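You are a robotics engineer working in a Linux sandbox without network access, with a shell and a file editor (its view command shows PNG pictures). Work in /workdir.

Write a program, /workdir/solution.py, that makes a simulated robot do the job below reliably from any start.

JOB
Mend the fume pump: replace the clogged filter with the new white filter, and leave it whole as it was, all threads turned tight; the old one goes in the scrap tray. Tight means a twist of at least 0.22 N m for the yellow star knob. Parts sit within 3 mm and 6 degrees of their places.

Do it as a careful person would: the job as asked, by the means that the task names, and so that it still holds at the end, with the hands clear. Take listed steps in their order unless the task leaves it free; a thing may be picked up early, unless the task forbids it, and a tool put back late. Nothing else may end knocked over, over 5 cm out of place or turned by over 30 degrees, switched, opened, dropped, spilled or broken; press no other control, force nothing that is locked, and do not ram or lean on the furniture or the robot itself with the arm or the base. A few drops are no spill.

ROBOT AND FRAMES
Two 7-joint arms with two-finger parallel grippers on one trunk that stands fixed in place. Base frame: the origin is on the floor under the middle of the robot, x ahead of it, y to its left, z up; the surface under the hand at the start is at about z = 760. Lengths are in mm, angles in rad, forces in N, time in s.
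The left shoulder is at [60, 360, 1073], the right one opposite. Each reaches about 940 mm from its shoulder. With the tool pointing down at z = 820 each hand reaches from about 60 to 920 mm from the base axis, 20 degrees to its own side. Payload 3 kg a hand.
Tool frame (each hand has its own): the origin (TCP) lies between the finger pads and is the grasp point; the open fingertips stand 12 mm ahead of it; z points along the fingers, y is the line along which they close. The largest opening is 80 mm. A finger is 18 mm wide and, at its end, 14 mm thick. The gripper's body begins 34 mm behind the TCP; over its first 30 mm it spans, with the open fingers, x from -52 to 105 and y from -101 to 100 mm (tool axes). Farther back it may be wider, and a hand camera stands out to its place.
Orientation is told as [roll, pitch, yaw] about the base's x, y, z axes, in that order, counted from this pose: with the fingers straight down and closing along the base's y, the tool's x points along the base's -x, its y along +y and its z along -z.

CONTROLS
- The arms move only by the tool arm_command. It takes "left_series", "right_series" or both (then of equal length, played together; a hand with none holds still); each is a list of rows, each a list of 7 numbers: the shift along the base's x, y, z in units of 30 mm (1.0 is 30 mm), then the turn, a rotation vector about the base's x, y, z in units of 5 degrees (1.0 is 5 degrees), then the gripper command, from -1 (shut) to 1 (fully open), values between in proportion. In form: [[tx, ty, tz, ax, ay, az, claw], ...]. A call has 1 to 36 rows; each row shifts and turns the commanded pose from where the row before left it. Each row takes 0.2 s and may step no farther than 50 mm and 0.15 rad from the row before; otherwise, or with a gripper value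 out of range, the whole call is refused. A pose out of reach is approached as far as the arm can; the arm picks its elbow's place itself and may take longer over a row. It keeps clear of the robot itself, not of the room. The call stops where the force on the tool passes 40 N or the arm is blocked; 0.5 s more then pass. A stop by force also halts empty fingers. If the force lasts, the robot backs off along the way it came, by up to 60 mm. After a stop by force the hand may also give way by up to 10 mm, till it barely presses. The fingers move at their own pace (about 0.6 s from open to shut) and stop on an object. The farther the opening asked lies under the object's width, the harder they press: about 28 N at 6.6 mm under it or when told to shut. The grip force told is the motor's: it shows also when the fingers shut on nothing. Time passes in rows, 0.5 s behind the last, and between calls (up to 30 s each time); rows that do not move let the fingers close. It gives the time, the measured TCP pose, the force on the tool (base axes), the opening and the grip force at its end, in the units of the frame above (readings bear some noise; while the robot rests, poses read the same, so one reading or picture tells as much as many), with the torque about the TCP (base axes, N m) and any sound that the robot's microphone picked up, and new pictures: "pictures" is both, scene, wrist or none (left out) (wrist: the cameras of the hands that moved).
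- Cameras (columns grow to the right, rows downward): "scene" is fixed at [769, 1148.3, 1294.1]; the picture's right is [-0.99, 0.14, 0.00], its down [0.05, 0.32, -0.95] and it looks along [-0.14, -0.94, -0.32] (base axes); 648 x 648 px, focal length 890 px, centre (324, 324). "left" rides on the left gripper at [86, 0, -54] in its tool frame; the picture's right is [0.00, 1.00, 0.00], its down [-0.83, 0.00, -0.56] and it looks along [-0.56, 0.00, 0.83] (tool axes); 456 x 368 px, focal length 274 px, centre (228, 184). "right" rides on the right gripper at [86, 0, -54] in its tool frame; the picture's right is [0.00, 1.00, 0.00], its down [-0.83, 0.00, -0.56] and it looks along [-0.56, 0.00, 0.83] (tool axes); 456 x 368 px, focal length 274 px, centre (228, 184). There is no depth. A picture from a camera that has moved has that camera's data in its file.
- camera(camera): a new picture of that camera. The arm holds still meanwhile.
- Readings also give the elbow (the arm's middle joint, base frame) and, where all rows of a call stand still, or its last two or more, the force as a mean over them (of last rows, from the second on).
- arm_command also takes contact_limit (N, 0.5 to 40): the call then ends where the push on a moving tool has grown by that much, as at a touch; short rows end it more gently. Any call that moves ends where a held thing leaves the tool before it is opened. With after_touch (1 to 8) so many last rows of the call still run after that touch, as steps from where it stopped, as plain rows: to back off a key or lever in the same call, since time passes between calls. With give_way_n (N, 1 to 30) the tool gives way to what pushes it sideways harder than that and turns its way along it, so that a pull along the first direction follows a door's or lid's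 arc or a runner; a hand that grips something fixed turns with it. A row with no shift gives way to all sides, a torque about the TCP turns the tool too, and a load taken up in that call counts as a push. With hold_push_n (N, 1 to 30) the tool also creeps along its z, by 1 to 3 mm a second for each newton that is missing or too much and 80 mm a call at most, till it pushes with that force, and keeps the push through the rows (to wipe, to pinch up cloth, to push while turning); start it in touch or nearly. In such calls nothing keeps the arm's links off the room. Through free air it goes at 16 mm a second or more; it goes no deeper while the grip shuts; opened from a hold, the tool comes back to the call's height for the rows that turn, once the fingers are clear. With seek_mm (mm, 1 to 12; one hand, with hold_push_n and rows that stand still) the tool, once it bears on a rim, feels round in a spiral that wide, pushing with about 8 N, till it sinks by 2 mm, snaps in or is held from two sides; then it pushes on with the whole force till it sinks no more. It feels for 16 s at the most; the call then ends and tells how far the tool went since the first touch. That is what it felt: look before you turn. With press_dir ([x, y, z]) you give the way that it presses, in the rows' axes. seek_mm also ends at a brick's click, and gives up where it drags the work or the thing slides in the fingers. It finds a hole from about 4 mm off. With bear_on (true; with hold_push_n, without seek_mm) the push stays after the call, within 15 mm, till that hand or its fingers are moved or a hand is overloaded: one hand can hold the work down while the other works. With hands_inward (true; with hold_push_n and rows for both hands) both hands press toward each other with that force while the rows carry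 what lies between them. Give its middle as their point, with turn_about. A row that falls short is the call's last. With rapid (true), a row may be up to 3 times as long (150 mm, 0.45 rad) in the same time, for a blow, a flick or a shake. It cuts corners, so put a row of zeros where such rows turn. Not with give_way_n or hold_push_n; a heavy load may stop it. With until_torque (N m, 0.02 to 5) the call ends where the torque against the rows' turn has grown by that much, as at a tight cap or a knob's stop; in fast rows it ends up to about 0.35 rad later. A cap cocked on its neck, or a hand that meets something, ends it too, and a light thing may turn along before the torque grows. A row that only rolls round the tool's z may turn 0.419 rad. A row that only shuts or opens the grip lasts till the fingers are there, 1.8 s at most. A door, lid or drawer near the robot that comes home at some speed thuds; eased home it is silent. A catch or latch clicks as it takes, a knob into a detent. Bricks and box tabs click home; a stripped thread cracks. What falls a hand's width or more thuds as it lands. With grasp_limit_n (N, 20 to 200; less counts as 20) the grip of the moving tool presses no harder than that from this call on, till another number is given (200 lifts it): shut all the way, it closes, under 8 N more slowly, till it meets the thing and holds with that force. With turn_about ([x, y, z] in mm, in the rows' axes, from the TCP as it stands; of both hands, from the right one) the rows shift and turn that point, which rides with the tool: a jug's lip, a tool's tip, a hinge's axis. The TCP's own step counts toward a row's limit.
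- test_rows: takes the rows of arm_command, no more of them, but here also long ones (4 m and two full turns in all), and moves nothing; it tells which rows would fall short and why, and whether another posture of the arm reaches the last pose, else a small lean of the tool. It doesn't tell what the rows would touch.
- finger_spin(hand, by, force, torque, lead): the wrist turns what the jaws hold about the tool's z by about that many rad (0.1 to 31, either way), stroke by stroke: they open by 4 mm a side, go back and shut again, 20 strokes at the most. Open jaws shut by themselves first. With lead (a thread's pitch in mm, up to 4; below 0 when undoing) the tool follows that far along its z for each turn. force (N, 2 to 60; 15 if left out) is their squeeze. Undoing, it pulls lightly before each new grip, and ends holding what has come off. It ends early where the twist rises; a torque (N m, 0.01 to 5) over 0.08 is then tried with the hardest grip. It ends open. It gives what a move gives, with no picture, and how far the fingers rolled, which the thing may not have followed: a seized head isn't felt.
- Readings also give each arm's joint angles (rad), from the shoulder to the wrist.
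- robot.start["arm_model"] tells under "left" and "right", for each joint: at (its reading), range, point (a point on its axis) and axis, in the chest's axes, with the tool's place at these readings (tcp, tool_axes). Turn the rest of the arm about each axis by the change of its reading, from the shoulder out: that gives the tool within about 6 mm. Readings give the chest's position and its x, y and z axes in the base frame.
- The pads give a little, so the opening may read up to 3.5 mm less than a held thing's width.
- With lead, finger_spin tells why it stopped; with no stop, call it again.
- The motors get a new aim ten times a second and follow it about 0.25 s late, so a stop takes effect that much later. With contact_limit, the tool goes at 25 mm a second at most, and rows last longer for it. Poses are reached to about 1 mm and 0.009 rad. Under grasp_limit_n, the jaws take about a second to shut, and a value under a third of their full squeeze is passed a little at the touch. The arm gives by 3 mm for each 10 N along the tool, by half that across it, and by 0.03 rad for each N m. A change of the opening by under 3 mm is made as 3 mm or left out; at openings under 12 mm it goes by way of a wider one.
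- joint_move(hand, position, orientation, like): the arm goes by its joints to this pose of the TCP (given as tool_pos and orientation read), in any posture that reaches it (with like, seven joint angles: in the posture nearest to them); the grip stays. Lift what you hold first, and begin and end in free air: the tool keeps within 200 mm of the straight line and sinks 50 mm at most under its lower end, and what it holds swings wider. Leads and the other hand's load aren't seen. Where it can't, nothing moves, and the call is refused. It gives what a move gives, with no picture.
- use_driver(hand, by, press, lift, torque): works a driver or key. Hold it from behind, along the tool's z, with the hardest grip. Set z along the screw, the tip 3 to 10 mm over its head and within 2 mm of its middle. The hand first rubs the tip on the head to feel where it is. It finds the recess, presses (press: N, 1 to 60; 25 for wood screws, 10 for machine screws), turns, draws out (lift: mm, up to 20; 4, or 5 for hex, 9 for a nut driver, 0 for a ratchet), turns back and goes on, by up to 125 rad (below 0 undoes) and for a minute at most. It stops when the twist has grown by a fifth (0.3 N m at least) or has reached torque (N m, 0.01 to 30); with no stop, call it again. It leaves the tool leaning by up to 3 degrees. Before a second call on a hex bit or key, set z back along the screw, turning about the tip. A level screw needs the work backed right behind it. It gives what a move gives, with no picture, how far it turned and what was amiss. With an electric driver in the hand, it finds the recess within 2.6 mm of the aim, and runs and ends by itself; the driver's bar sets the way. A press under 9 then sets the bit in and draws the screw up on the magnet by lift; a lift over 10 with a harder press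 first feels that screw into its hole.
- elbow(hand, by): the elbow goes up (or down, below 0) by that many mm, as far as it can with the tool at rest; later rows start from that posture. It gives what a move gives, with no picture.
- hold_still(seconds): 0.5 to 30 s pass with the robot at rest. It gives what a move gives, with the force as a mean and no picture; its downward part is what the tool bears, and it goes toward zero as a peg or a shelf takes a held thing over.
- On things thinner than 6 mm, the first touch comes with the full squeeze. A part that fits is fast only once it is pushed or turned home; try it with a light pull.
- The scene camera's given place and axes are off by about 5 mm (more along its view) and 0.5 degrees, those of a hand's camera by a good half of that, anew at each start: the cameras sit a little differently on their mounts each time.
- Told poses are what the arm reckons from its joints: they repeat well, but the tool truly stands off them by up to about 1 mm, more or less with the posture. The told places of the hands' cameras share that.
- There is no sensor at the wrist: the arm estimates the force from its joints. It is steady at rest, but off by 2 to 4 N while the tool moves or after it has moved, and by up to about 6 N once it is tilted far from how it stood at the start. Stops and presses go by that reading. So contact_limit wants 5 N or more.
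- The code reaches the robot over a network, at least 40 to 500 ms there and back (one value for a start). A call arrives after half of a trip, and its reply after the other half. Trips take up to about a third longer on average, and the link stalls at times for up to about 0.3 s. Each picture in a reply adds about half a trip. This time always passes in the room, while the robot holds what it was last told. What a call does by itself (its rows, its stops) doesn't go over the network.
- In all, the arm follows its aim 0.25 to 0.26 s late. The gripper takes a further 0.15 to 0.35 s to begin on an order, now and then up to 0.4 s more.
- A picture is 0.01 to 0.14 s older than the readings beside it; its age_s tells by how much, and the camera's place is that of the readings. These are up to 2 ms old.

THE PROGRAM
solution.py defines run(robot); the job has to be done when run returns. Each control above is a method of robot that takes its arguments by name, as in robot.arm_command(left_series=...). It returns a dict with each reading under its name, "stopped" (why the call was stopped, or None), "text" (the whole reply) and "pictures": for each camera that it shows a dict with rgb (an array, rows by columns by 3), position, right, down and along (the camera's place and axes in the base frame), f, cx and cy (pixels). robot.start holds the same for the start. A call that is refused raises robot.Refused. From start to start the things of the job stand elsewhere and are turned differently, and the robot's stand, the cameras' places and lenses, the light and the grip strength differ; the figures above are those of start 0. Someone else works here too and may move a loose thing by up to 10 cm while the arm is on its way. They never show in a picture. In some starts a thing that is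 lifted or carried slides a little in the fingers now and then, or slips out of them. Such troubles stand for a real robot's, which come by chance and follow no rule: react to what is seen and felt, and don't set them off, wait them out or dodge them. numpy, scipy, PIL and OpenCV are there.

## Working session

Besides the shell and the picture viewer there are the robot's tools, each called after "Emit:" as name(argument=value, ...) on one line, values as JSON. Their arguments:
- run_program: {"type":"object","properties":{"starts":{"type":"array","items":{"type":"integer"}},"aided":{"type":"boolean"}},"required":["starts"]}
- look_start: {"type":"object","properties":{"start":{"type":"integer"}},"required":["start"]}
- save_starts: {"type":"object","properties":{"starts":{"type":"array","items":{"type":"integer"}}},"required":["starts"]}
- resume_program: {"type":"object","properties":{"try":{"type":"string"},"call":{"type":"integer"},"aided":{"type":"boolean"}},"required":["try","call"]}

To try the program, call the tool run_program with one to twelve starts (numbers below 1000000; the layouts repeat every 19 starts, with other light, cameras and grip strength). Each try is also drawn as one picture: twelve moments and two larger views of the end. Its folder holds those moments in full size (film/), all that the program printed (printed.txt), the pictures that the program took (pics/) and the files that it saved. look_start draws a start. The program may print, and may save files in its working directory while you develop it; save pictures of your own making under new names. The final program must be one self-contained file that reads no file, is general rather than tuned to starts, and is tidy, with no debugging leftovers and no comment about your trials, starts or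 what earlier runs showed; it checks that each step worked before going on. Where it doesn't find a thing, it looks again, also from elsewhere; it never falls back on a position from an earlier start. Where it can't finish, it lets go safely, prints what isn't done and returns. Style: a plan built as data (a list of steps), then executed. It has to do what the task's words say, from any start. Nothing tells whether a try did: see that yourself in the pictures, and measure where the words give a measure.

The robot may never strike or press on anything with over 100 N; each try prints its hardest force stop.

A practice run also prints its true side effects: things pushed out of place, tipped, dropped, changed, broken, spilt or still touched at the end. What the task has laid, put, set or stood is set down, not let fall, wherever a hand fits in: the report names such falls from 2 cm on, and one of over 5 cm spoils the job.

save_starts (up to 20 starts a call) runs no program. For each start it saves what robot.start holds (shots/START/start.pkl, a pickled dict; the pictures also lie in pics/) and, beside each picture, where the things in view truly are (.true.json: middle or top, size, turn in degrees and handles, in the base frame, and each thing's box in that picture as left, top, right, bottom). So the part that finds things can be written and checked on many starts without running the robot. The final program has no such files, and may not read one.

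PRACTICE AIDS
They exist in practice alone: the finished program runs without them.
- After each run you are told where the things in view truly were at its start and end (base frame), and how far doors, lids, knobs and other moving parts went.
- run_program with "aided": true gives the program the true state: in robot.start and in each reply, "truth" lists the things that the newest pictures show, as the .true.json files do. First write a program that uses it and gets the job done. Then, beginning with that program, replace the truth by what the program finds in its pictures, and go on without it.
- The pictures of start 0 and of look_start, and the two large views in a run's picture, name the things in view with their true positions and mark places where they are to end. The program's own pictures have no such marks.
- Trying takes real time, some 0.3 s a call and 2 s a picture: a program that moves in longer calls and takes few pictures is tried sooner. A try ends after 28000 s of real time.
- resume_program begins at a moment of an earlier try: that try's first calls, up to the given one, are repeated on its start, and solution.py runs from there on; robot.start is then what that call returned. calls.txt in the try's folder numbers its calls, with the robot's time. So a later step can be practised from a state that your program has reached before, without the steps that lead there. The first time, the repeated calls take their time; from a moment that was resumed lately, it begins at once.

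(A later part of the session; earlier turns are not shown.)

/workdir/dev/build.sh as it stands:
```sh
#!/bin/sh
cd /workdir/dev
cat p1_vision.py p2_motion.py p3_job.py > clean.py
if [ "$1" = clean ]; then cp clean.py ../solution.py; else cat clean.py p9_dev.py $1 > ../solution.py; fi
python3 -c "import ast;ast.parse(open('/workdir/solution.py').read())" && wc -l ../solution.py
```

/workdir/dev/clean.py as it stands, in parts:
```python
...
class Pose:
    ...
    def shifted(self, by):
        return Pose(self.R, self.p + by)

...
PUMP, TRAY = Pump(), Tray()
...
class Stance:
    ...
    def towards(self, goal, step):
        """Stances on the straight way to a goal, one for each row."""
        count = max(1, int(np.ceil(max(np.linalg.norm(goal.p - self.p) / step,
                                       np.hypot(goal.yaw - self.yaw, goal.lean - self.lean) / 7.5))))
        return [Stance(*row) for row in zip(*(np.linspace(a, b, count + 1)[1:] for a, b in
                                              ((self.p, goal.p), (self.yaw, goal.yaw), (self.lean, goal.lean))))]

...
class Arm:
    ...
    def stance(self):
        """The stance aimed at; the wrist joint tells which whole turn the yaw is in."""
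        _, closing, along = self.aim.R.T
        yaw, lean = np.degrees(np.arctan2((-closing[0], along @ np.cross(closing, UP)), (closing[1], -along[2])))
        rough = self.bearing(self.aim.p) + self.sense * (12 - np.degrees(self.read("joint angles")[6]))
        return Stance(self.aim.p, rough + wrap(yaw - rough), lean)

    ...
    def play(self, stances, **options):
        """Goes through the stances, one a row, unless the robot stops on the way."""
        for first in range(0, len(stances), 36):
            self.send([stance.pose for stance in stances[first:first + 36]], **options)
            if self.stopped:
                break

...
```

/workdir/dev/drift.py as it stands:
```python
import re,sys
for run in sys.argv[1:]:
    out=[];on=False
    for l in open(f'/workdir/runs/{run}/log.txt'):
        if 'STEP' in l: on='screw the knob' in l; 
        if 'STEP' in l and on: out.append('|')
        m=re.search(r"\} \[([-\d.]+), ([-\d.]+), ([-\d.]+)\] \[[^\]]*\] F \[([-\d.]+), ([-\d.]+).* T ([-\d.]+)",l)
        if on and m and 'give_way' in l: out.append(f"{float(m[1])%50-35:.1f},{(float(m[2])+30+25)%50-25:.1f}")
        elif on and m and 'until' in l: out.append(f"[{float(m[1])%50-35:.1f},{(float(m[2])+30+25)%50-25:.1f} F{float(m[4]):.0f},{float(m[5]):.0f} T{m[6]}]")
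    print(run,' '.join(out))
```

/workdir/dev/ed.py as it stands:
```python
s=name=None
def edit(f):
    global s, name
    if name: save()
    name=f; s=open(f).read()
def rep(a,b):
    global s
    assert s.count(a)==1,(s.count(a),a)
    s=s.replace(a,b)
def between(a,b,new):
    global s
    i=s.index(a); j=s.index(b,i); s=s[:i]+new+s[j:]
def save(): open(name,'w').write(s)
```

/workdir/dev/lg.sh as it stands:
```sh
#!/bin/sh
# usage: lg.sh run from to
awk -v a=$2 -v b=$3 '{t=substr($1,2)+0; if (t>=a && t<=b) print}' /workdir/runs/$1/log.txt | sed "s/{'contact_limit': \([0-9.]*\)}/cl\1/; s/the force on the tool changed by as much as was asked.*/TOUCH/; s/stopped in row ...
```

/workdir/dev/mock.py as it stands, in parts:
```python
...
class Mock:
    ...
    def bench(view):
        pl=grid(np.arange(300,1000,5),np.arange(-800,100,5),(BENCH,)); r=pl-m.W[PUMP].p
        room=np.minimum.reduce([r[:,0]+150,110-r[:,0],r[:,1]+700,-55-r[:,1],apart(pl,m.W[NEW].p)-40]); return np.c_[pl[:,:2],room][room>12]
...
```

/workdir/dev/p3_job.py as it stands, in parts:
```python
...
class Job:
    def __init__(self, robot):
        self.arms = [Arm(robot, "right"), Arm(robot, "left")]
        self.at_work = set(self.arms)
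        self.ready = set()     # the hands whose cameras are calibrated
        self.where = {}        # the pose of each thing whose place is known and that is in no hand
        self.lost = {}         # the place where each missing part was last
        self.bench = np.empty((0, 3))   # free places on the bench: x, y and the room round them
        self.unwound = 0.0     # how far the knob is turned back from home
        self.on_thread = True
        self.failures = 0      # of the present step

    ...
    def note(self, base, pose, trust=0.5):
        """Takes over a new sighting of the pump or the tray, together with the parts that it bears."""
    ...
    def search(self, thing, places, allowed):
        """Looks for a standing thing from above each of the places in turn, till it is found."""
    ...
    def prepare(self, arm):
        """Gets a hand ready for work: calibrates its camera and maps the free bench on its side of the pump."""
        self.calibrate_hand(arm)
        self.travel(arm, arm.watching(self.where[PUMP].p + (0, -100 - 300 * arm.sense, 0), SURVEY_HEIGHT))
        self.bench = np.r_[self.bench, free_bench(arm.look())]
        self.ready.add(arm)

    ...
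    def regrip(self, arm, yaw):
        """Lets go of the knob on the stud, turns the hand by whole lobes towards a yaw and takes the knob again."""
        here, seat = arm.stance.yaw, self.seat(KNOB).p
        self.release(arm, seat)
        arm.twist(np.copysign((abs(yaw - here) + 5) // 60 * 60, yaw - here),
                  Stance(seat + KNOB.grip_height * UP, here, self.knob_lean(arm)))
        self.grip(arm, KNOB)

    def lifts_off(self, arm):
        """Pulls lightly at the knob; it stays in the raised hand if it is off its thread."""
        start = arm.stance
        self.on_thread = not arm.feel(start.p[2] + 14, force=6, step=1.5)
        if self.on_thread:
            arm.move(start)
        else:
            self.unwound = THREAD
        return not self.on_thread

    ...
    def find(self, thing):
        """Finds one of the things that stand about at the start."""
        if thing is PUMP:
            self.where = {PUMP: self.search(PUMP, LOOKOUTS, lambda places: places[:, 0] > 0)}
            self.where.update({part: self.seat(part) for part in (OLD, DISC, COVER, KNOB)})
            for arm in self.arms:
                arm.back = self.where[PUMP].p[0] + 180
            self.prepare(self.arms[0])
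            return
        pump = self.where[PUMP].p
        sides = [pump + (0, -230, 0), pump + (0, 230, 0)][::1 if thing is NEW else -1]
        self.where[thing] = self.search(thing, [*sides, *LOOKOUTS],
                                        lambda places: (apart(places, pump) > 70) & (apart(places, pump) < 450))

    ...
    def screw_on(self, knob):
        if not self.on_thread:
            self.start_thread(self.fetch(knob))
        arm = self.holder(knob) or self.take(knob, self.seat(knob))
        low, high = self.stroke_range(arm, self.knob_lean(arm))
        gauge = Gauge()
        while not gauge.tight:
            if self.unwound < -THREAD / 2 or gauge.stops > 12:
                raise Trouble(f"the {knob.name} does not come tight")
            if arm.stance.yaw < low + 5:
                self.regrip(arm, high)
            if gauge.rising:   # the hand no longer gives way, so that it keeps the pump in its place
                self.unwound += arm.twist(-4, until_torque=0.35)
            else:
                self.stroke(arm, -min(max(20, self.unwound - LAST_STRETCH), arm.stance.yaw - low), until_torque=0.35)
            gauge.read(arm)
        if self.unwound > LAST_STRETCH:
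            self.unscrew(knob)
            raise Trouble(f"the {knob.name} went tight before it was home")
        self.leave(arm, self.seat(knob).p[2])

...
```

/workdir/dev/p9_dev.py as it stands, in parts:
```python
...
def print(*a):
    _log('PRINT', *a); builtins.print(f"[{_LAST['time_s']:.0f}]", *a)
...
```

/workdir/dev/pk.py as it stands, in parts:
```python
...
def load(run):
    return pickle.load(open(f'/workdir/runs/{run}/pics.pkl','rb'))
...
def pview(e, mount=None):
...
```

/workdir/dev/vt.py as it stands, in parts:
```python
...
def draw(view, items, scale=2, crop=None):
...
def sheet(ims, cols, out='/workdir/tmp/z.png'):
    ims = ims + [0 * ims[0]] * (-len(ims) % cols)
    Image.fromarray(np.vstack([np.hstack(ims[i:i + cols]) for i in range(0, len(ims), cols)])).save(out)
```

Emit:
run_program(starts=[389,408,427,352,334,335,336,337,338,339,340,341])

```text
start 389: the program ran to its end; ended at 916 s after 353 calls; force stops 0; side effects: none; picture: runs/026_start389/film.png
truly, at the start (base frame, mm): white filter middle [784.0, -102.0, 782.0], turned -153.0 degrees; clamp disc middle [785.0, 20.0, 877.0], turned -90.0 degrees; clear cover middle [785.0, 20.0, 861.0], turned -90.0 degrees; yellow star knob middle [785.0, 20.0, 912.0], turned -90.0 degrees; clogged filter middle [785.0, 20.0, 848.0], turned -90.0 degrees; scrap tray top [815.0, 265.0, 762.0], turned -90.0 degrees
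truly, at the end (base frame, mm): white filter middle [785.0, 15.0, 848.0], turned -148.0 degrees; clamp disc middle [785.0, 15.0, 877.0], turned 46.0 degrees; clear cover middle [785.0, 16.0, 860.0], turned -69.0 degrees; yellow star knob middle [786.0, 15.0, 912.0], turned -30.0 degrees; clogged filter middle [811.0, 264.0, 784.0], turned -71.0 degrees; scrap tray top [815.0, 265.0, 762.0], turned -90.0 degrees
truly, parts that move: cell tester button slides from 0 (shut) to 7 (open) mm: -0 at the start, -0 to -0 on the way, -0 at the end; parts scale tare button slides from 0 (shut) to 2 (open) mm: -0 at the start, -0 to -0 on the way, -0 at the end; reflow plate dial turns from 0 (shut) to 120 (open) degrees: 0 at the start, 0 to 0 on the way, 0 at the end; cell tester contact slides from 0 (shut) to 7 (open) mm: -0 at the start, -0 to -0 on the way, -0 at the end
[319] Trouble with the step 'set the cover aside': the clear cover has slipped out of the fingers.
[406] Trouble with the step 'set the clamp disc aside': the clamp disc has slipped out of the fingers.
[915] The pump is mended.

start 408: the program ran to its end; ended at 774 s after 336 calls; force stops 0; side effects: none; picture: runs/026_start408/film.png
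truly, at the start (base frame, mm): white filter middle [784.0, -102.0, 782.0], turned -153.0 degrees; clamp disc middle [785.0, 20.0, 877.0], turned -90.0 degrees; clear cover middle [785.0, 20.0, 861.0], turned -90.0 degrees; yellow star knob middle [785.0, 20.0, 912.0], turned -90.0 degrees; clogged filter middle [785.0, 20.0, 848.0], turned -90.0 degrees; scrap tray top [815.0, 265.0, 762.0], turned -90.0 degrees; scrap tray middle [815.0, 265.0, 770.0], turned -90.0 degrees
truly, at the end (base frame, mm): white filter middle [790.0, 11.0, 848.0], turned -138.0 degrees; clamp disc middle [790.0, 10.0, 877.0], turned -80.0 degrees; clear cover middle [790.0, 10.0, 860.0], turned -91.0 degrees; yellow star knob middle [790.0, 10.0, 912.0], turned -33.0 degrees; clogged filter middle [812.0, 265.0, 784.0], turned -69.0 degrees; scrap tray top [815.0, 265.0, 762.0], turned -90.0 degrees
truly, parts that move: cell tester button slides from 0 (shut) to 7 (open) mm: -0 at the start, -0 to -0 on the way, -0 at the end; parts scale tare button slides from 0 (shut) to 2 (open) mm: -0 at the start, -0 to -0 on the way, -0 at the end; reflow plate dial turns from 0 (shut) to 120 (open) degrees: 0 at the start, 0 to 0 on the way, 0 at the end; cell tester contact slides from 0 (shut) to 7 (open) mm: -0 at the start, -0 to -0 on the way, -0 at the end
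[774] The pump is mended.

start 427: the program ran to its end; ended at 849 s after 337 calls; force stops 0; side effects: none; picture: runs/026_start427/film.png
truly, at the start (base frame, mm): white filter middle [784.0, -102.0, 782.0], turned -153.0 degrees; clamp disc middle [785.0, 20.0, 877.0], turned -90.0 degrees; clear cover middle [785.0, 20.0, 861.0], turned -90.0 degrees; yellow star knob middle [785.0, 20.0, 912.0], turned -90.0 degrees; clogged filter middle [785.0, 20.0, 848.0], turned -90.0 degrees; scrap tray top [815.0, 265.0, 762.0], turned -90.0 degrees; scrap tray middle [815.0, 265.0, 770.0], turned -90.0 degrees; fume pump middle [785.0, 57.0, 836.0], turned -90.0 degrees
truly, at the end (base frame, mm): white filter middle [787.0, 16.0, 848.0], turned -147.0 degrees; clamp disc middle [786.0, 16.0, 877.0], turned -87.0 degrees; clear cover middle [787.0, 16.0, 860.0], turned -93.0 degrees; yellow star knob middle [787.0, 16.0, 912.0], turned -123.0 degrees; clogged filter middle [815.0, 267.0, 784.0], turned -71.0 degrees; scrap tray top [816.0, 265.0, 762.0], turned -90.0 degrees
truly, parts that move: cell tester button slides from 0 (shut) to 7 (open) mm: -0 at the start, -0 to -0 on the way, -0 at the end; parts scale tare button slides from 0 (shut) to 2 (open) mm: -0 at the start, -0 to -0 on the way, -0 at the end; reflow plate dial turns from 0 (shut) to 120 (open) degrees: 0 at the start, 0 to 0 on the way, 0 at the end; cell tester contact slides from 0 (shut) to 7 (open) mm: -0 at the start, -0 to -0 on the way, -0 at the end
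[849] The pump is mended.

start 352: the program ran to its end; ended at 572 s after 258 calls; force stops 0; side effects: none; picture: runs/026_start352/film.png
truly, at the start (base frame, mm): white filter middle [692.0, -257.0, 782.0], turned -141.0 degrees; clamp disc middle [785.0, -80.0, 877.0], turned -90.0 degrees; clear cover middle [785.0, -80.0, 861.0], turned -90.0 degrees; yellow star knob middle [785.0, -80.0, 912.0], turned -90.0 degrees; clogged filter middle [785.0, -80.0, 848.0], turned -90.0 degrees; scrap tray top [815.0, 165.0, 762.0], turned -90.0 degrees; scrap tray middle [815.0, 165.0, 770.0], turned -90.0 degrees
truly, at the end (base frame, mm): white filter middle [785.0, -82.0, 848.0], turned -131.0 degrees; clamp disc middle [785.0, -82.0, 877.0], turned -48.0 degrees; clear cover middle [785.0, -82.0, 860.0], turned -92.0 degrees; yellow star knob middle [785.0, -83.0, 912.0], turned 18.0 degrees; clogged filter middle [812.0, 166.0, 784.0], turned -64.0 degrees; scrap tray top [815.0, 165.0, 762.0], turned -90.0 degrees
truly, parts that move: cell tester button slides from 0 (shut) to 7 (open) mm: -0 at the start, -0 to -0 on the way, -0 at the end; parts scale tare button slides from 0 (shut) to 2 (open) mm: -0 at the start, -0 to -0 on the way, -0 at the end; reflow plate dial turns from 0 (shut) to 120 (open) degrees: 0 at the start, 0 to 0 on the way, 0 at the end
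[572] The pump is mended.

start 334: the program ran to its end; ended at 560 s after 248 calls; force stops 0; side effects: none; picture: runs/026_start334/film.png
truly, at the start (base frame, mm): white filter middle [641.0, -216.0, 782.0], turned -8.0 degrees; clamp disc middle [635.0, -80.0, 877.0], turned -90.0 degrees; clear cover middle [635.0, -80.0, 861.0], turned -90.0 degrees; yellow star knob middle [635.0, -80.0, 912.0], turned -90.0 degrees; clogged filter middle [635.0, -80.0, 848.0], turned -90.0 degrees; scrap tray top [665.0, 165.0, 762.0], turned -90.0 degrees; scrap tray middle [665.0, 165.0, 770.0], turned -90.0 degrees; cross screwdriver middle [775.0, 160.0, 772.0], turned -87.0 degrees; fume pump middle [635.0, -43.0, 836.0], turned -90.0 degrees; nut middle [797.0, 31.0, 765.0], turned -90.0 degrees; pliers middle [842.0, 170.0, 768.0], turned -96.0 degrees; parts scale tare button middle [784.0, 305.0, 779.0], slid to -0.0 (shut 0.0, open 2.0); nut middle [802.0, 16.0, 765.0], turned -70.0 degrees; nut middle [793.0, 3.0, 765.0], turned -50.0 degrees; magnifying glass middle [980.0, -160.0, 1129.0], turned -90.0 degrees; bolt middle [851.0, 22.0, 768.0], turned -16.0 degrees
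truly, at the end (base frame, mm): white filter middle [634.0, -81.0, 848.0], turned 8.0 degrees; clamp disc middle [634.0, -80.0, 877.0], turned -19.0 degrees; clear cover middle [635.0, -81.0, 860.0], turned -88.0 degrees; yellow star knob middle [634.0, -81.0, 912.0], turned 9.0 degrees; clogged filter middle [661.0, 165.0, 784.0], turned -68.0 degrees; scrap tray top [665.0, 165.0, 762.0], turned -90.0 degrees
truly, parts that move: parts scale tare button slides from 0 (shut) to 2 (open) mm: -0 at the start, -0 to -0 on the way, -0 at the end; cell tester button slides from 0 (shut) to 7 (open) mm: -0 at the start, -0 to -0 on the way, -0 at the end; reflow plate dial turns from 0 (shut) to 120 (open) degrees: 0 at the start, 0 to 0 on the way, 0 at the end; cell tester contact slides from 0 (shut) to 7 (open) mm: -0 at the start, -0 to -0 on the way, -0 at the end
[560] The pump is mended.

start 335: the program ran to its end; ended at 573 s after 260 calls; force stops 0; side effects: none; picture: runs/026_start335/film.png
truly, at the start (base frame, mm): white filter middle [774.0, -230.0, 782.0], turned 152.0 degrees; clamp disc middle [735.0, -80.0, 877.0], turned -90.0 degrees; clear cover middle [735.0, -80.0, 861.0], turned -90.0 degrees; yellow star knob middle [735.0, -80.0, 912.0], turned -90.0 degrees; clogged filter middle [735.0, -80.0, 848.0], turned -90.0 degrees; scrap tray top [765.0, 165.0, 762.0], turned -90.0 degrees; scrap tray middle [765.0, 165.0, 770.0], turned -90.0 degrees
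truly, at the end (base frame, mm): white filter middle [735.0, -81.0, 848.0], turned 132.0 degrees; clamp disc middle [735.0, -81.0, 877.0], turned -91.0 degrees; clear cover middle [736.0, -81.0, 860.0], turned -88.0 degrees; yellow star knob middle [735.0, -81.0, 912.0], turned 10.0 degrees; clogged filter middle [763.0, 166.0, 784.0], turned -70.0 degrees; scrap tray top [765.0, 165.0, 762.0], turned -90.0 degrees
truly, parts that move: cell tester button slides from 0 (shut) to 7 (open) mm: -0 at the start, -0 to -0 on the way, -0 at the end; parts scale tare button slides from 0 (shut) to 2 (open) mm: -0 at the start, -0 to -0 on the way, -0 at the end; reflow plate dial turns from 0 (shut) to 120 (open) degrees: 0 at the start, 0 to 0 on the way, 0 at the end; cell tester contact slides from 0 (shut) to 7 (open) mm: -0 at the start, -0 to -0 on the way, -0 at the end
[248] Trouble with the step 'put the clogged filter in the scrap tray': the clogged filter has slipped out of the fingers.
[573] The pump is mended.

start 336: the program ran to its end; ended at 558 s after 259 calls; force stops 0; side effects: none; picture: runs/026_start336/film.png
truly, at the start (base frame, mm): white filter middle [798.0, -163.0, 782.0], turned 11.0 degrees; clamp disc middle [735.0, 20.0, 877.0], turned -90.0 degrees; clear cover middle [735.0, 20.0, 861.0], turned -90.0 degrees; yellow star knob middle [735.0, 20.0, 912.0], turned -90.0 degrees; clogged filter middle [735.0, 20.0, 848.0], turned -90.0 degrees; scrap tray top [765.0, 265.0, 762.0], turned -90.0 degrees; scrap tray middle [765.0, 265.0, 770.0], turned -90.0 degrees
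truly, at the end (base frame, mm): white filter middle [734.0, 18.0, 848.0], turned 13.0 degrees; clamp disc middle [735.0, 18.0, 877.0], turned -147.0 degrees; clear cover middle [734.0, 18.0, 860.0], turned -79.0 degrees; yellow star knob middle [734.0, 19.0, 912.0], turned 16.0 degrees; clogged filter middle [763.0, 264.0, 784.0], turned -76.0 degrees; scrap tray top [765.0, 265.0, 762.0], turned -90.0 degrees
truly, parts that move: cell tester button slides from 0 (shut) to 7 (open) mm: -0 at the start, -0 to -0 on the way, -0 at the end; parts scale tare button slides from 0 (shut) to 2 (open) mm: -0 at the start, -0 to -0 on the way, -0 at the end; reflow plate dial turns from 0 (shut) to 120 (open) degrees: 0 at the start, 0 to 0 on the way, 0 at the end; cell tester contact slides from 0 (shut) to 7 (open) mm: -0 at the start, -0 to -0 on the way, -0 at the end
[558] The pump is mended.

start 337: the program ran to its end; ended at 665 s after 258 calls; force stops 0; side effects: none; picture: runs/026_start337/film.png
truly, at the start (base frame, mm): white filter middle [632.0, -142.0, 782.0], turned 171.0 degrees; clamp disc middle [685.0, -30.0, 877.0], turned -90.0 degrees; clear cover middle [685.0, -30.0, 861.0], turned -90.0 degrees; yellow star knob middle [685.0, -30.0, 912.0], turned -90.0 degrees; clogged filter middle [685.0, -30.0, 848.0], turned -90.0 degrees; scrap tray top [715.0, 215.0, 762.0], turned -90.0 degrees; fume pump middle [685.0, 7.0, 836.0], turned -90.0 degrees; hex key middle [815.0, -190.0, 762.0], turned -85.0 degrees; scrap tray middle [715.0, 215.0, 770.0], turned -90.0 degrees; magnifying glass middle [1030.0, -110.0, 1129.0], turned -90.0 degrees; marker pen middle [815.0, -350.0, 769.0], turned -94.0 degrees
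truly, at the end (base frame, mm): white filter middle [685.0, -31.0, 848.0], turned 177.0 degrees; clamp disc middle [686.0, -31.0, 877.0], turned -85.0 degrees; clear cover middle [686.0, -31.0, 860.0], turned -89.0 degrees; yellow star knob middle [685.0, -31.0, 912.0], turned 4.0 degrees; clogged filter middle [713.0, 216.0, 784.0], turned -70.0 degrees; scrap tray top [715.0, 215.0, 762.0], turned -90.0 degrees
truly, parts that move: cell tester button slides from 0 (shut) to 7 (open) mm: -0 at the start, -0 to -0 on the way, -0 at the end; parts scale tare button slides from 0 (shut) to 2 (open) mm: -0 at the start, -0 to -0 on the way, -0 at the end; reflow plate dial turns from 0 (shut) to 120 (open) degrees: 0 at the start, 0 to 0 on the way, 0 at the end; cell tester contact slides from 0 (shut) to 7 (open) mm: -0 at the start, -0 to -0 on the way, -0 at the end
[409] Trouble with the step 'put the cover back': the clear cover has slipped out of the fingers.
[665] The pump is mended.

start 338: the program ran to its end; ended at 522 s after 253 calls; force stops 0; side effects: none; picture: runs/026_start338/film.png
truly, at the start (base frame, mm): white filter middle [694.0, -210.0, 782.0], turned 64.0 degrees; clamp disc middle [735.0, -80.0, 877.0], turned -90.0 degrees; clear cover middle [735.0, -80.0, 861.0], turned -90.0 degrees; yellow star knob middle [735.0, -80.0, 912.0], turned -90.0 degrees; clogged filter middle [735.0, -80.0, 848.0], turned -90.0 degrees; scrap tray top [765.0, 165.0, 762.0], turned -90.0 degrees; fume pump middle [735.0, -43.0, 836.0], turned -90.0 degrees; scrap tray middle [765.0, 165.0, 770.0], turned -90.0 degrees
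truly, at the end (base frame, mm): white filter middle [735.0, -81.0, 848.0], turned 72.0 degrees; clamp disc middle [735.0, -81.0, 877.0], turned -93.0 degrees; clear cover middle [735.0, -81.0, 860.0], turned -91.0 degrees; yellow star knob middle [735.0, -82.0, 912.0], turned 22.0 degrees; clogged filter middle [764.0, 166.0, 784.0], turned -71.0 degrees; scrap tray top [765.0, 165.0, 762.0], turned -90.0 degrees
truly, parts that move: cell tester button slides from 0 (shut) to 7 (open) mm: -0 at the start, -0 to -0 on the way, -0 at the end; parts scale tare button slides from 0 (shut) to 2 (open) mm: -0 at the start, -0 to -0 on the way, -0 at the end; reflow plate dial turns from 0 (shut) to 120 (open) degrees: 0 at the start, 0 to 0 on the way, 0 at the end; cell tester contact slides from 0 (shut) to 7 (open) mm: -0 at the start, -0 to -0 on the way, -0 at the end
[522] The pump is mended.

start 339: the program ran to its end; ended at 536 s after 254 calls; force stops 0; side effects: none; picture: runs/026_start339/film.png
truly, at the start (base frame, mm): white filter middle [658.0, -195.0, 782.0], turned 65.0 degrees; clamp disc middle [635.0, -30.0, 877.0], turned -90.0 degrees; clear cover middle [635.0, -30.0, 861.0], turned -90.0 degrees; yellow star knob middle [635.0, -30.0, 912.0], turned -90.0 degrees; clogged filter middle [635.0, -30.0, 848.0], turned -90.0 degrees; scrap tray top [665.0, 215.0, 762.0], turned -90.0 degrees; magnifying glass middle [980.0, -110.0, 1129.0], turned -90.0 degrees; fume pump middle [635.0, 7.0, 836.0], turned -90.0 degrees; marker pen middle [765.0, -350.0, 769.0], turned -94.0 degrees
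truly, at the end (base frame, mm): white filter middle [633.0, -32.0, 848.0], turned 86.0 degrees; clamp disc middle [634.0, -31.0, 877.0], turned -26.0 degrees; clear cover middle [634.0, -30.0, 860.0], turned -94.0 degrees; yellow star knob middle [633.0, -31.0, 912.0], turned -44.0 degrees; clogged filter middle [665.0, 214.0, 784.0], turned -59.0 degrees; scrap tray top [665.0, 215.0, 762.0], turned -90.0 degrees
truly, parts that move: cell tester button slides from 0 (shut) to 7 (open) mm: -0 at the start, -0 to -0 on the way, -0 at the end; parts scale tare button slides from 0 (shut) to 2 (open) mm: -0 at the start, -0 to -0 on the way, -0 at the end; reflow plate dial turns from 0 (shut) to 120 (open) degrees: 0 at the start, 0 to 0 on the way, 0 at the end; cell tester contact slides from 0 (shut) to 7 (open) mm: -0 at the start, -0 to -0 on the way, -0 at the end
[536] The pump is mended.

start 340: the program ran to its end; ended at 569 s after 257 calls; force stops 0; side effects: none; picture: runs/026_start340/film.png
truly, at the start (base frame, mm): white filter middle [732.0, -111.0, 782.0], turned -152.0 degrees; clamp disc middle [685.0, 20.0, 877.0], turned -90.0 degrees; clear cover middle [685.0, 20.0, 861.0], turned -90.0 degrees; yellow star knob middle [685.0, 20.0, 912.0], turned -90.0 degrees; clogged filter middle [685.0, 20.0, 848.0], turned -90.0 degrees; scrap tray top [715.0, 265.0, 762.0], turned -90.0 degrees; scrap tray middle [715.0, 265.0, 770.0], turned -90.0 degrees; fume pump middle [685.0, 57.0, 836.0], turned -90.0 degrees; hex key middle [815.0, -140.0, 762.0], turned -85.0 degrees; marker pen middle [815.0, -300.0, 769.0], turned -94.0 degrees
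truly, at the end (base frame, mm): white filter middle [685.0, 19.0, 848.0], turned 120.0 degrees; clamp disc middle [684.0, 20.0, 877.0], turned -39.0 degrees; clear cover middle [684.0, 20.0, 860.0], turned -91.0 degrees; yellow star knob middle [684.0, 19.0, 912.0], turned -37.0 degrees; clogged filter middle [713.0, 265.0, 784.0], turned -70.0 degrees; scrap tray top [715.0, 265.0, 762.0], turned -90.0 degrees
truly, parts that move: cell tester button slides from 0 (shut) to 7 (open) mm: -0 at the start, -0 to -0 on the way, -0 at the end; parts scale tare button slides from 0 (shut) to 2 (open) mm: -0 at the start, -0 to -0 on the way, -0 at the end; reflow plate dial turns from 0 (shut) to 120 (open) degrees: 0 at the start, 0 to 0 on the way, 0 at the end; cell tester contact slides from 0 (shut) to 7 (open) mm: -0 at the start, -0 to -0 on the way, -0 at the end
[569] The pump is mended.

start 341: the program ran to its end; ended at 518 s after 251 calls; force stops 0; side effects: none; picture: runs/026_start341/film.png
truly, at the start (base frame, mm): white filter middle [657.0, -217.0, 782.0], turned 6.0 degrees; clamp disc middle [735.0, 20.0, 877.0], turned -90.0 degrees; clear cover middle [735.0, 20.0, 861.0], turned -90.0 degrees; yellow star knob middle [735.0, 20.0, 912.0], turned -90.0 degrees; clogged filter middle [735.0, 20.0, 848.0], turned -90.0 degrees; scrap tray top [765.0, 265.0, 762.0], turned -90.0 degrees
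truly, at the end (base frame, mm): white filter middle [735.0, 19.0, 848.0], turned 21.0 degrees; clamp disc middle [735.0, 18.0, 877.0], turned -40.0 degrees; clear cover middle [735.0, 18.0, 860.0], turned -90.0 degrees; yellow star knob middle [735.0, 18.0, 912.0], turned 22.0 degrees; clogged filter middle [762.0, 266.0, 784.0], turned -71.0 degrees; scrap tray top [765.0, 265.0, 762.0], turned -90.0 degrees
truly, parts that move: cell tester button slides from 0 (shut) to 7 (open) mm: -0 at the start, -0 to -0 on the way, -0 at the end; parts scale tare button slides from 0 (shut) to 2 (open) mm: -0 at the start, -0 to -0 on the way, -0 at the end; cell tester contact slides from 0 (shut) to 7 (open) mm: -0 at the start, -0 to -0 on the way, -0 at the end; reflow plate dial turns from 0 (shut) to 120 (open) degrees: 0 at the start, 0 to 0 on the way, 0 at the end
[518] The pump is mended.
```

```bash
cd /workdir/dev; python3 drift.py 026_start408 026_start389 | cut -c1-900; t=$(grep -m1 "STEP screw the knob" ../runs/026_start408/log.txt | sed 's/\[\([0-9]*\).*/\1/'); ./lg.sh 026_start408 $((t+100)) $((t+135)) 150 | sed "s/{'give_way_n': 2,'until_torque': 0.35}/GW/; s/ J \[.*\] e/ e/"
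```

```text
026_start408 | 0.4,-0.2 0.0,-0.7 0.1,-0.9 0.3,-1.2 0.3,-0.9 -0.2,-0.5 0.0,-0.6 0.1,-0.9 0.6,-1.4 0.7,-1.7 0.0,-2.9 0.5,-2.5 0.8,-2.7 0.1,-4.5 1.0,-6.2 1.9,-7.4 2.3,-9.3 3.8,-11.2 4.3,-16.3 | 5.0,-7.5 4.8,-7.1 4.8,-7.4 5.7,-7.8 5.7,-8.1 5.8,-8.3 5.7,-8.2 5.8,-8.2 6.0,-8.4 5.6,-8.5 [5.6,-8.5 F-2,1 T-0.01] 5.7,-8.4 6.2,-8.8 6.0,-8.7 6.2,-8.8 6.6,-9.2 5.9,-8.1 6.1,-8.2 6.4,-8.3 6.5,-8.5 6.6,-8.8 6.1,-9.1 5.5,-8.7 5.6,-8.7 5.6,-8.7 5.6,-8.8 5.7,-8.8 6.4,-8.9 5.6,-8.8 5.7,-8.8 [5.7,-8.8 F-3,0 T-0.03] [5.7,-8.8 F-3,2 T-0.05] 5.8,-8.8 5.9,-8.9 5.9,-9.0 5.9,-9.1 5.9,-9.2 [5.5,-8.1 F1,-0 T0.05] 5.8,-8.2 6.0,-8.3 6.3,-8.5 6.4,-8.8 6.2,-9.3 6.0,-9.6 [5.6,-9.2 F2,2 T0.05] 5.6,-9.2 [5.6,-9.2 F-2,4 T0.18] [5.6,-9.2 F2,4 T0.2] [5.7,-9.4 F3,3 T0.25] [5.8,-9.5 F-1,2 T0.0] [5.9,-9.5 F-1,1 T-0.08] [5.8,-9.5 F2,2 T-0.22] [5.9,-9.6 F-3,-3 T0.29] [5.9,-9.7 F1,4 T0.17] [6.0,-9.9 F-2,-2 T-0.4] [6.0,-9.9 F1,3 T-0
026_start389 | 0.6,-0.2 0.6,-0.6 0.8,-0.6 0.4,-0.7 0.8,-0.5 0.8,-1.1 0.6,-1.0 0.7,-0.5 0.7,-0.8 0.6,-0.8 0.7,-1.1 0.4,-0.6 0.6,-1.1 1.0,-1.5 0.9,-1.2 0.6,-1.8 0.7,-1.9 1.5,-3.7 1.3,-4.4 | 1.6,-2.1 1.3,-1.9 1.6,-2.3 2.1,-2.6 2.0,-2.5 2.0,-2.7 2.6,-3.1 2.6,-3.3 1.8,-2.9 1.9,-3.1 2.5,-3.1 2.4,-3.6 [2.3,-2.5 F5,4 T-0.06] 3.8,-4.5 3.5,-4.7 3.0,-2.7 3.5,-2.9 3.7,-3.1 [3.7,-3.3 F0,0 T0.03] 4.1,-3.6 4.1,-4.2 3.9,-5.0 3.8,-5.1 [2.3,-3.0 F6,-1 T0.0] 2.6,-3.0 [2.7,-3.0 F2,-2 T-0.04] 2.9,-3.5 3.2,-3.8 3.6,-4.0 3.6,-4.5 3.3,-5.0 2.7,-2.7 2.9,-2.7 [3.0,-2.8 F2,-2 T-0.09] 3.9,-3.3 4.1,-3.8 3.9,-4.4 3.8,-5.1 4.1,-5.4 2.9,-2.7 3.5,-3.1 3.9,-3.6 [3.7,-3.6 F2,-2 T0.05] 3.7,-4.3 4.0,-4.9 3.7,-5.4 2.7,-2.8 [2.9,-2.8 F5,1 T0.21] [3.0,-2.9 F2,-3 T0.18] [3.1,-2.9 F2,-2 T-0.25] [3.2,-3.0 F-1,-4 T0.11] [3.3,-3.0 F-1,-5 T0.25] [3.5,-3.1 F4,-1 T0.24] [3.5,-3.3 F2,-3 T0.18] [3.5,-3.4 F-2,-1 T-0.18] [3.5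,-3.4 F2,-3 T
[583.1 #242] r 18 GW [790.7,11.8,922.2] [ -0.3 -15.3 -33. ] F [-2.2,-0.3,1.8] T -0.08 gap 30.8 J [ 0.6 1.1 -0.2 -0
[584.3 #243] r 1 [791.2,12.5,921.0] [ -0.3 -15.3 -33. ] F [-2.2,-0.3,0.2] T 0.01 gap 48.0 e[ 0.5 0.7 -1.2] 
[588.3 #244] r 17 [790.2,12.4,921.5] [ -0.3 -15.1 87.3] F [-0.9,-0.8,-0.1] T -0.06 gap 48.0 e[-0.3 0.3 -0.3] 
[590.1 #245] r 1 [790.7,11.9,921.8] [ -0.1 -15.2 87. ] F [0.2,0.4,0.5] T 0.01 gap 30.8 e[ 0.3 -0.4 0.2] 
[594.3 #246] r 18 GW [790.8,11.8,921.5] [ 0. -15.3 -33.2] F [-0.8,-1.9,0.9] T 0.14 gap 30.8 J [ 0.6 1.1 -0.2 -0.1]
[595.5 #247] r 1 [790.8,11.8,921.5] [ 0. -15.3 -33.1] F [-0.7,-0.7,0.4] T 0.18 gap 48.0 e[0. 0. 0.] 
[599.6 #248] r 17 [790.2,11.9,921.3] [ -0.3 -14.8 87.3] F [-1.6,2.5,-0.1] T -0.01 gap 48.0 e[-0.3 -0.2 -0.1] 
[601.3 #249] r 1 [790.7,12.0,921.6] [ -0.2 -14.8 87. ] F [0.4,3.0,-0.1] T -0.06 gap 30.8 e[ 0.3 -0. 0.2] 
[605.7 #250] r 17 GW [791.0,11.6,921.3] [ -0.1 -14.6 -32.9] F [-3.0,1.5,-0.3] T 0.13 gap 30.8 J [ 0.6 1.1 -0.2 -0.
[607.0 #251] r 1 [791.1,11.3,922.5] [ -0.1 -14.6 -32.9] F [-1.7,0.6,0.6] T 0.07 gap 48.0 e[ 0.1 -0.3 1.2] 
[611.0 #252] r 17 [790.1,12.1,921.2] [ -0.2 -14.9 87.2] F [-1.4,-0.6,-0.4] T -0.05 gap 48.0 e[-0.4 -0. 0.1] 
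[613.5 #253] r 1 [790.6,11.5,920.7] [ -0.1 -14.9 87. ] F [-0.2,-0.1,-1.9] T 0.04 gap 30.8 e[ 0.3 -0.6 -0.5] 
```

```bash
cd /workdir/dev; cp old/p3_run025.py p3_job.py; python3 - <<'E'
from ed import *
edit('p3_job.py')
rep('''    def lifts_off(self, arm):''','''    def slide_back(self, arm):
        """Brings the pump back by its knob if the strokes have made it creep over the bench."""
        creep = self.where[PUMP].p - self.stand
        if 1.5 < np.linalg.norm(creep) < 12:
            arm.play(arm.stance.towards(replace(arm.stance, p=arm.aim.p - creep), 1))
            self.where[PUMP] = self.where[PUMP].shifted(-creep)

    def lifts_off(self, arm):''')
rep('''                self.regrip(arm, high)
''','''                self.regrip(arm, high)
                self.slide_back(arm)
''')
rep('''            self.prepare(self.arms[0])
''','''            self.prepare(self.arms[0])
            self.stand = self.where[PUMP].p
''')
rep('''        self.lost = {} ''','''        self.stand = None      # where the pump stood at the start
        self.lost = {} ''')
save()
E
./build.sh; OMP_NUM_THREADS=1 timeout 500 python3 mock.py 0 | grep -v "^grip\|^release"
```

```text
1545 ../solution.py
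The pump is mended.
0 [735.  20.] t=540 calls=252 pics=40 tq=0.44 fir(-54,-176)y18l30 dir(-90,-295)y8l0 cor(-55,-455)y-7l0 knr(10,-295)y7l0
```

```bash
cd /workdir/dev; python3 - <<'E'
from ed import *
edit('p3_job.py')
rep('''self.where[PUMP] = self.where[PUMP].shifted(-creep)''','''self.note(PUMP, self.where[PUMP].shifted(-creep), trust=1)''')
save()
E
./build.sh; cat > margins.py <<'E'
import re,sys,glob,collections,numpy as np
R=collections.defaultdict(list); ev=[]
for pat in sys.argv[1:]:
  for f in sorted(glob.glob(f'/workdir/runs/{pat}*/log.txt')):
    run=f.split('/')[-2].replace('_start',':'); step=''; slipped=False
    for l in open(f):
        if 'STEP' in l: step=l.split('STEP ')[1].strip()
        if 'slipped' in l: slipped=True
        m=re.search(r'\] (seek_\w+) ([a-z ]+?) (\[|None).*r=([\d.-]+)',l)
        if m:
            R[m[1],m[2]].append((float(m[4]),run+'@'+l[1:l.index('.')]))
            if m[1]=='seek_fallen': ev.append(run+(' slip ' if slipped else ' MOVED? ')+l.strip()[:100]); 
        if 'seek_mm' in l: ev.append(run+' SEEK '+step)
        if 'UNWIND' in l: ev.append(run+' unwind')
for k,v in sorted(R.items()):
    v.sort(); print(k[0][5:],k[1],len(v),f'med {np.median([a for a,_ in v]):.2f}',' '.join(f'{a}({b})' for a,b in v[:4]))
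print('\n'.join(ev))
E
python3 margins.py 023 024 025 026
```

```text
1545 ../solution.py
fallen clamp disc 6 med 0.79 0.73(026:336@327) 0.76(026:389@417) 0.78(023:311@334) 0.79(023:300@318)
fallen clear cover 3 med 0.81 0.81(024:314@389) 0.81(026:389@329) 0.84(026:337@420)
fallen clogged filter 1 med 0.72 0.72(026:335@262)
fallen white filter 5 med 0.86 0.83(023:310@283) 0.83(024:314@284) 0.86(026:340@295) 0.87(024:312@337)
held clamp disc 144 med 0.78 0.57(026:427@475) 0.62(025:370@420) 0.65(026:389@560) 0.66(025:370@423)
held clear cover 142 med 0.77 0.65(024:321@178) 0.69(024:314@414) 0.69(025:330@350) 0.69(025:330@353)
held clogged filter 96 med 0.64 0.52(023:304@280) 0.52(024:316@251) 0.53(023:302@257) 0.53(024:318@273)
held white filter 96 med 0.61 0.54(023:308@286) 0.54(023:310@313) 0.54(024:316@277) 0.55(024:320@289)
held yellow star knob 142 med 0.83 0.55(026:408@272) 0.69(026:427@541) 0.7(025:370@477) 0.71(023:310@391)
near clamp disc 202 med 0.68 0.05(023:300@299) 0.05(023:311@325) 0.08(026:336@318) 0.58(023:300@348)
near clear cover 194 med 0.78 0.65(024:321@186) 0.69(026:389@363) 0.7(026:389@603) 0.72(023:304@179)
near clogged filter 241 med 0.67 0.23(024:320@239) 0.28(023:302@235) 0.35(026:336@243) 0.36(024:320@230)
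near fume pump 866 med 0.71 0.19(026:339@247) 0.3(023:300@534) 0.33(023:306@242) 0.36(023:306@253)
near scrap tray 96 med 0.73 0.53(023:306@293) 0.54(023:309@276) 0.54(026:339@268) 0.54(026:341@261)
near white filter 100 med 0.61 0.0(023:310@274) 0.0(024:312@310) 0.0(024:314@276) 0.0(026:340@286)
near yellow star knob 334 med 0.72 0.45(026:334@12) 0.49(023:305@10) 0.51(023:303@11) 0.51(023:305@20)
wide fume pump 50 med 0.66 0.16(023:307@4) 0.18(025:326@5) 0.45(023:304@5) 0.48(024:320@6)
wide scrap tray 50 med 0.72 0.57(024:320@38) 0.58(024:320@32) 0.69(024:320@40) 0.69(026:336@35)
wide white filter 48 med 0.87 0.82(024:322@40) 0.84(024:320@45) 0.84(025:324@43) 0.84(025:370@38)
023:300 MOVED? [307.0 #140] seek_fallen clamp disc [ 627.2 -417.9  765.2] head -12 tilt 1.0 r=0.80 (2.4s)
023:300 MOVED? [318.2 #144] seek_fallen clamp disc [ 627.  -417.8  765. ] head -14 tilt 1.6 r=0.79 (2.8s)
023:310 MOVED? [283.5 #126] seek_fallen white filter [ 800.4 -117.6  780.2] head 10 tilt 0.6 r=0.83 (14.0s)
023:311 MOVED? [334.6 #140] seek_fallen clamp disc [ 551.4 -118.2  765.4] head 14 tilt 0.9 r=0.78 (3.3s)
024:312 MOVED? [319.9 #126] seek_fallen white filter [758.4 -99.  780.9] head 3 tilt 0.1 r=0.89 (7.5s)
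024:312 MOVED? [337.4 #130] seek_fallen white filter [758.3 -98.9 781. ] head -0 tilt 0.1 r=0.87 (17.3s)
024:314 MOVED? [284.8 #126] seek_fallen white filter [ 701.7 -202.1  780.2] head -11 tilt 0.8 r=0.83 (28.0s)
024:314 slip [389.1 #166] seek_fallen clear cover [ 746.3 -524.3  799.2] head 7 tilt 0.3 r=0.81 (10.8s)
025:332 slip [327.7 #132] seek_fallen clamp disc [783.7  18.5 876.4] head 0 tilt 1.6 r=0.84 (41.2s)
025:333 SEEK put the clamp disc back
026:335 slip [262.6 #117] seek_fallen clogged filter [734.9 -81.4 847.7] head 1 tilt 1.1 r=0.72 (47.2s)
026:336 MOVED? [327.2 #140] seek_fallen clamp disc [ 749.4 -531.4  764.1] head 1 tilt 1.1 r=0.73 (2.8s)
026:337 slip [420.4 #160] seek_fallen clear cover [ 633.9 -437.1  799. ] head 5 tilt 0.1 r=0.84 (12.9s)
026:340 MOVED? [295.6 #126] seek_fallen white filter [776.6 -46.2 779.6] head 11 tilt 0.6 r=0.86 (18.9s)
026:389 slip [329.5 #119] seek_fallen clear cover [787.3  16.9 859.8] head 6 tilt 0.2 r=0.81 (32.2s)
026:389 slip [417.2 #145] seek_fallen clamp disc [ 821.3 -161.4  765.7] head 12 tilt 1.2 r=0.76 (3.1s)
026:427 SEEK put the clamp disc back
```

```bash
cd /workdir/dev; for x in "026_start339 240 262" "023_start300 533 536" "023_start306 232 262" "023_start304 0 6" "024_start320 25 41"; do set -- $x; echo $1; ./lg.sh $1 $2 $3 120 | grep -E "pic|seek|CAL|PRINT"; done; cat pk.py
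```

```text
026_start339
[240.5 #102] pic 18 left [614.7,12.4,974.7] gap 80.1
[240.5 #102] seek_near fume pump [630. -30.3 835.5] head -0 tilt 0.0 r=0.65 (0.1s) 
[240.5 #102] seek_near clogged filter [630.6 -31.2 847.6] head -0 tilt 0.0 r=0.67 (0.1s) 
[240.5 #102] CAL [-2.03,2.01,5.32,-0.09,-0.14,0.09] [634.9 -30.7 760. ] -0.1 ['f','c','f','c','f','c'] 
[244.1 #104] pic 19 left [554.1,196.0,1090.1] gap 80.1
[247.8 #106] pic 20 left [635.0,-30.7,917.9] gap 71.1
[247.8 #106] seek_near fume pump [638.8 -37.6 835.5] head 3 tilt 0.0 r=0.19 (0.0s) 
[247.8 #106] seek_near clogged filter [634.5 -30.7 847.6] head -0 tilt 0.0 r=0.76 (0.1s) 
[261.5 #112] pic 21 left [552.2,245.3,979.9] gap 50.2
[261.5 #112] seek_held clogged filter [551.7 245. 954.2] head 21 tilt 0.4 r=0.64 (1.0s) 
[261.5 #112] seek_near scrap tray [663.3 214.1 769.5] head 0 tilt 0.0 r=0.71 (0.1s) 
023_start300
[534.6 #264] pic 44 right [734.7,-81.2,963.2] gap 47.7
[534.6 #264] seek_near fume pump [733.7 -80.1 835.5] head 2 tilt 0.0 r=0.30 (0.0s) 
[534.6 #264] seek_near knob [734.8 -82.5 911.7] head -125 tilt 0.0 r=0.61 (0.3s) 
023_start306
[242.6 #98] pic 16 left [692.1,28.5,985.3] gap 80.1
[242.6 #98] seek_near fume pump [734.6 -28.9 835.5] head -0 tilt 0.0 r=0.33 (0.1s) 
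[248.8 #100] pic 17 left [702.3,42.5,1010.4] gap 80.1
[248.8 #100] seek_near fume pump [734.1 -34.3 835.5] head 0 tilt 0.0 r=0.53 (0.1s) 
[248.8 #100] seek_near clogged filter [734.6 -35.4 847.6] head 0 tilt 0.0 r=0.62 (0.1s) 
[253.2 #102] pic 18 left [716.4,11.2,975.4] gap 80.1
[253.2 #102] seek_near fume pump [736.3 -35.2 835.5] head 0 tilt 0.0 r=0.36 (0.1s) 
[259.9 #104] pic 19 left [704.5,-5.6,1018.4] gap 80.1
[259.9 #104] seek_near fume pump [734.5 -31. 835.5] head 0 tilt 0.0 r=0.44 (0.1s) 
[259.9 #104] seek_near clogged filter [734.3 -31.5 847.6] head 0 tilt 0.0 r=0.56 (0.1s) 
023_start304
[5.1 #3] pic 0 right [583.4,-116.2,1089.8] gap 80.0
[5.1 #3] seek_wide fume pump [734.5 16.1 835.5] head 1 tilt 0.0 r=0.45 (0.4s) 
024_start320
[27.5 #11] pic 4 right [550.9,-419.4,1090.8] gap 79.9
[32.0 #14] pic 5 left [554.2,222.3,1090.2] gap 79.9
[32.0 #14] seek_wide scrap tray [664.4 217.8 769.5] head -0 tilt 0.0 r=0.58 (0.4s) 
[38.2 #17] pic 6 right [552.3,-274.2,1089.9] gap 79.9
[38.2 #17] seek_wide scrap tray [651. 76.6 769.5] head 89 tilt 0.0 r=0.57 (0.1s) 
[40.9 #19] pic 7 right [582.9,-115.4,1089.7] gap 79.9
[40.9 #19] seek_wide scrap tray [665.4 214.5 769.5] head -3 tilt 0.0 r=0.69 (0.4s) 
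import pickle
from vt import *
def load(run):
    return pickle.load(open(f'/workdir/runs/{run}/pics.pkl','rb'))
THINGS = {t.name: t for t in (PUMP, TRAY, KNOB, COVER, DISC, OLD, NEW)}
def pview(e, mount=None):
    p = dict(e['picture']); p['rgb'] = cv2.imdecode(np.frombuffer(p['rgb'], np.uint8), 1)
    tool = Pose(Rotation.from_euler('xyz', e['orientation']).as_matrix() @ R0, np.array(e['tool_pos'], float))
    v = View(p, tool, e['finger_gap'], e['mount'] if mount is None else mount); v.rgb = p['rgb']
    v.where = {THINGS[k]: Pose(*x) for k, x in e['where'].items()}
    v.parts = {k: x for k, x in v.where.items() if isinstance(k, Part)}
    v.truth = e['truth']
    return v
```

```bash
cd /workdir/dev; cat > sh2.py <<'E'
from pk import *
import sys
ims=[]
for a in sys.argv[1:]:
    run,t=a.split(':'); P=load(run); v=pview(P[int(t)])
    ims.append(draw(v,[(k,p) for k,p in v.where.items() if k in (PUMP,TRAY)],scale=1))
sheet(ims,3)
E
python3 sh2.py 026_start339:20 023_start300:44 023_start306:16 023_start306:18 024_start320:5 023_start304:0
```

```text
(no output)
```

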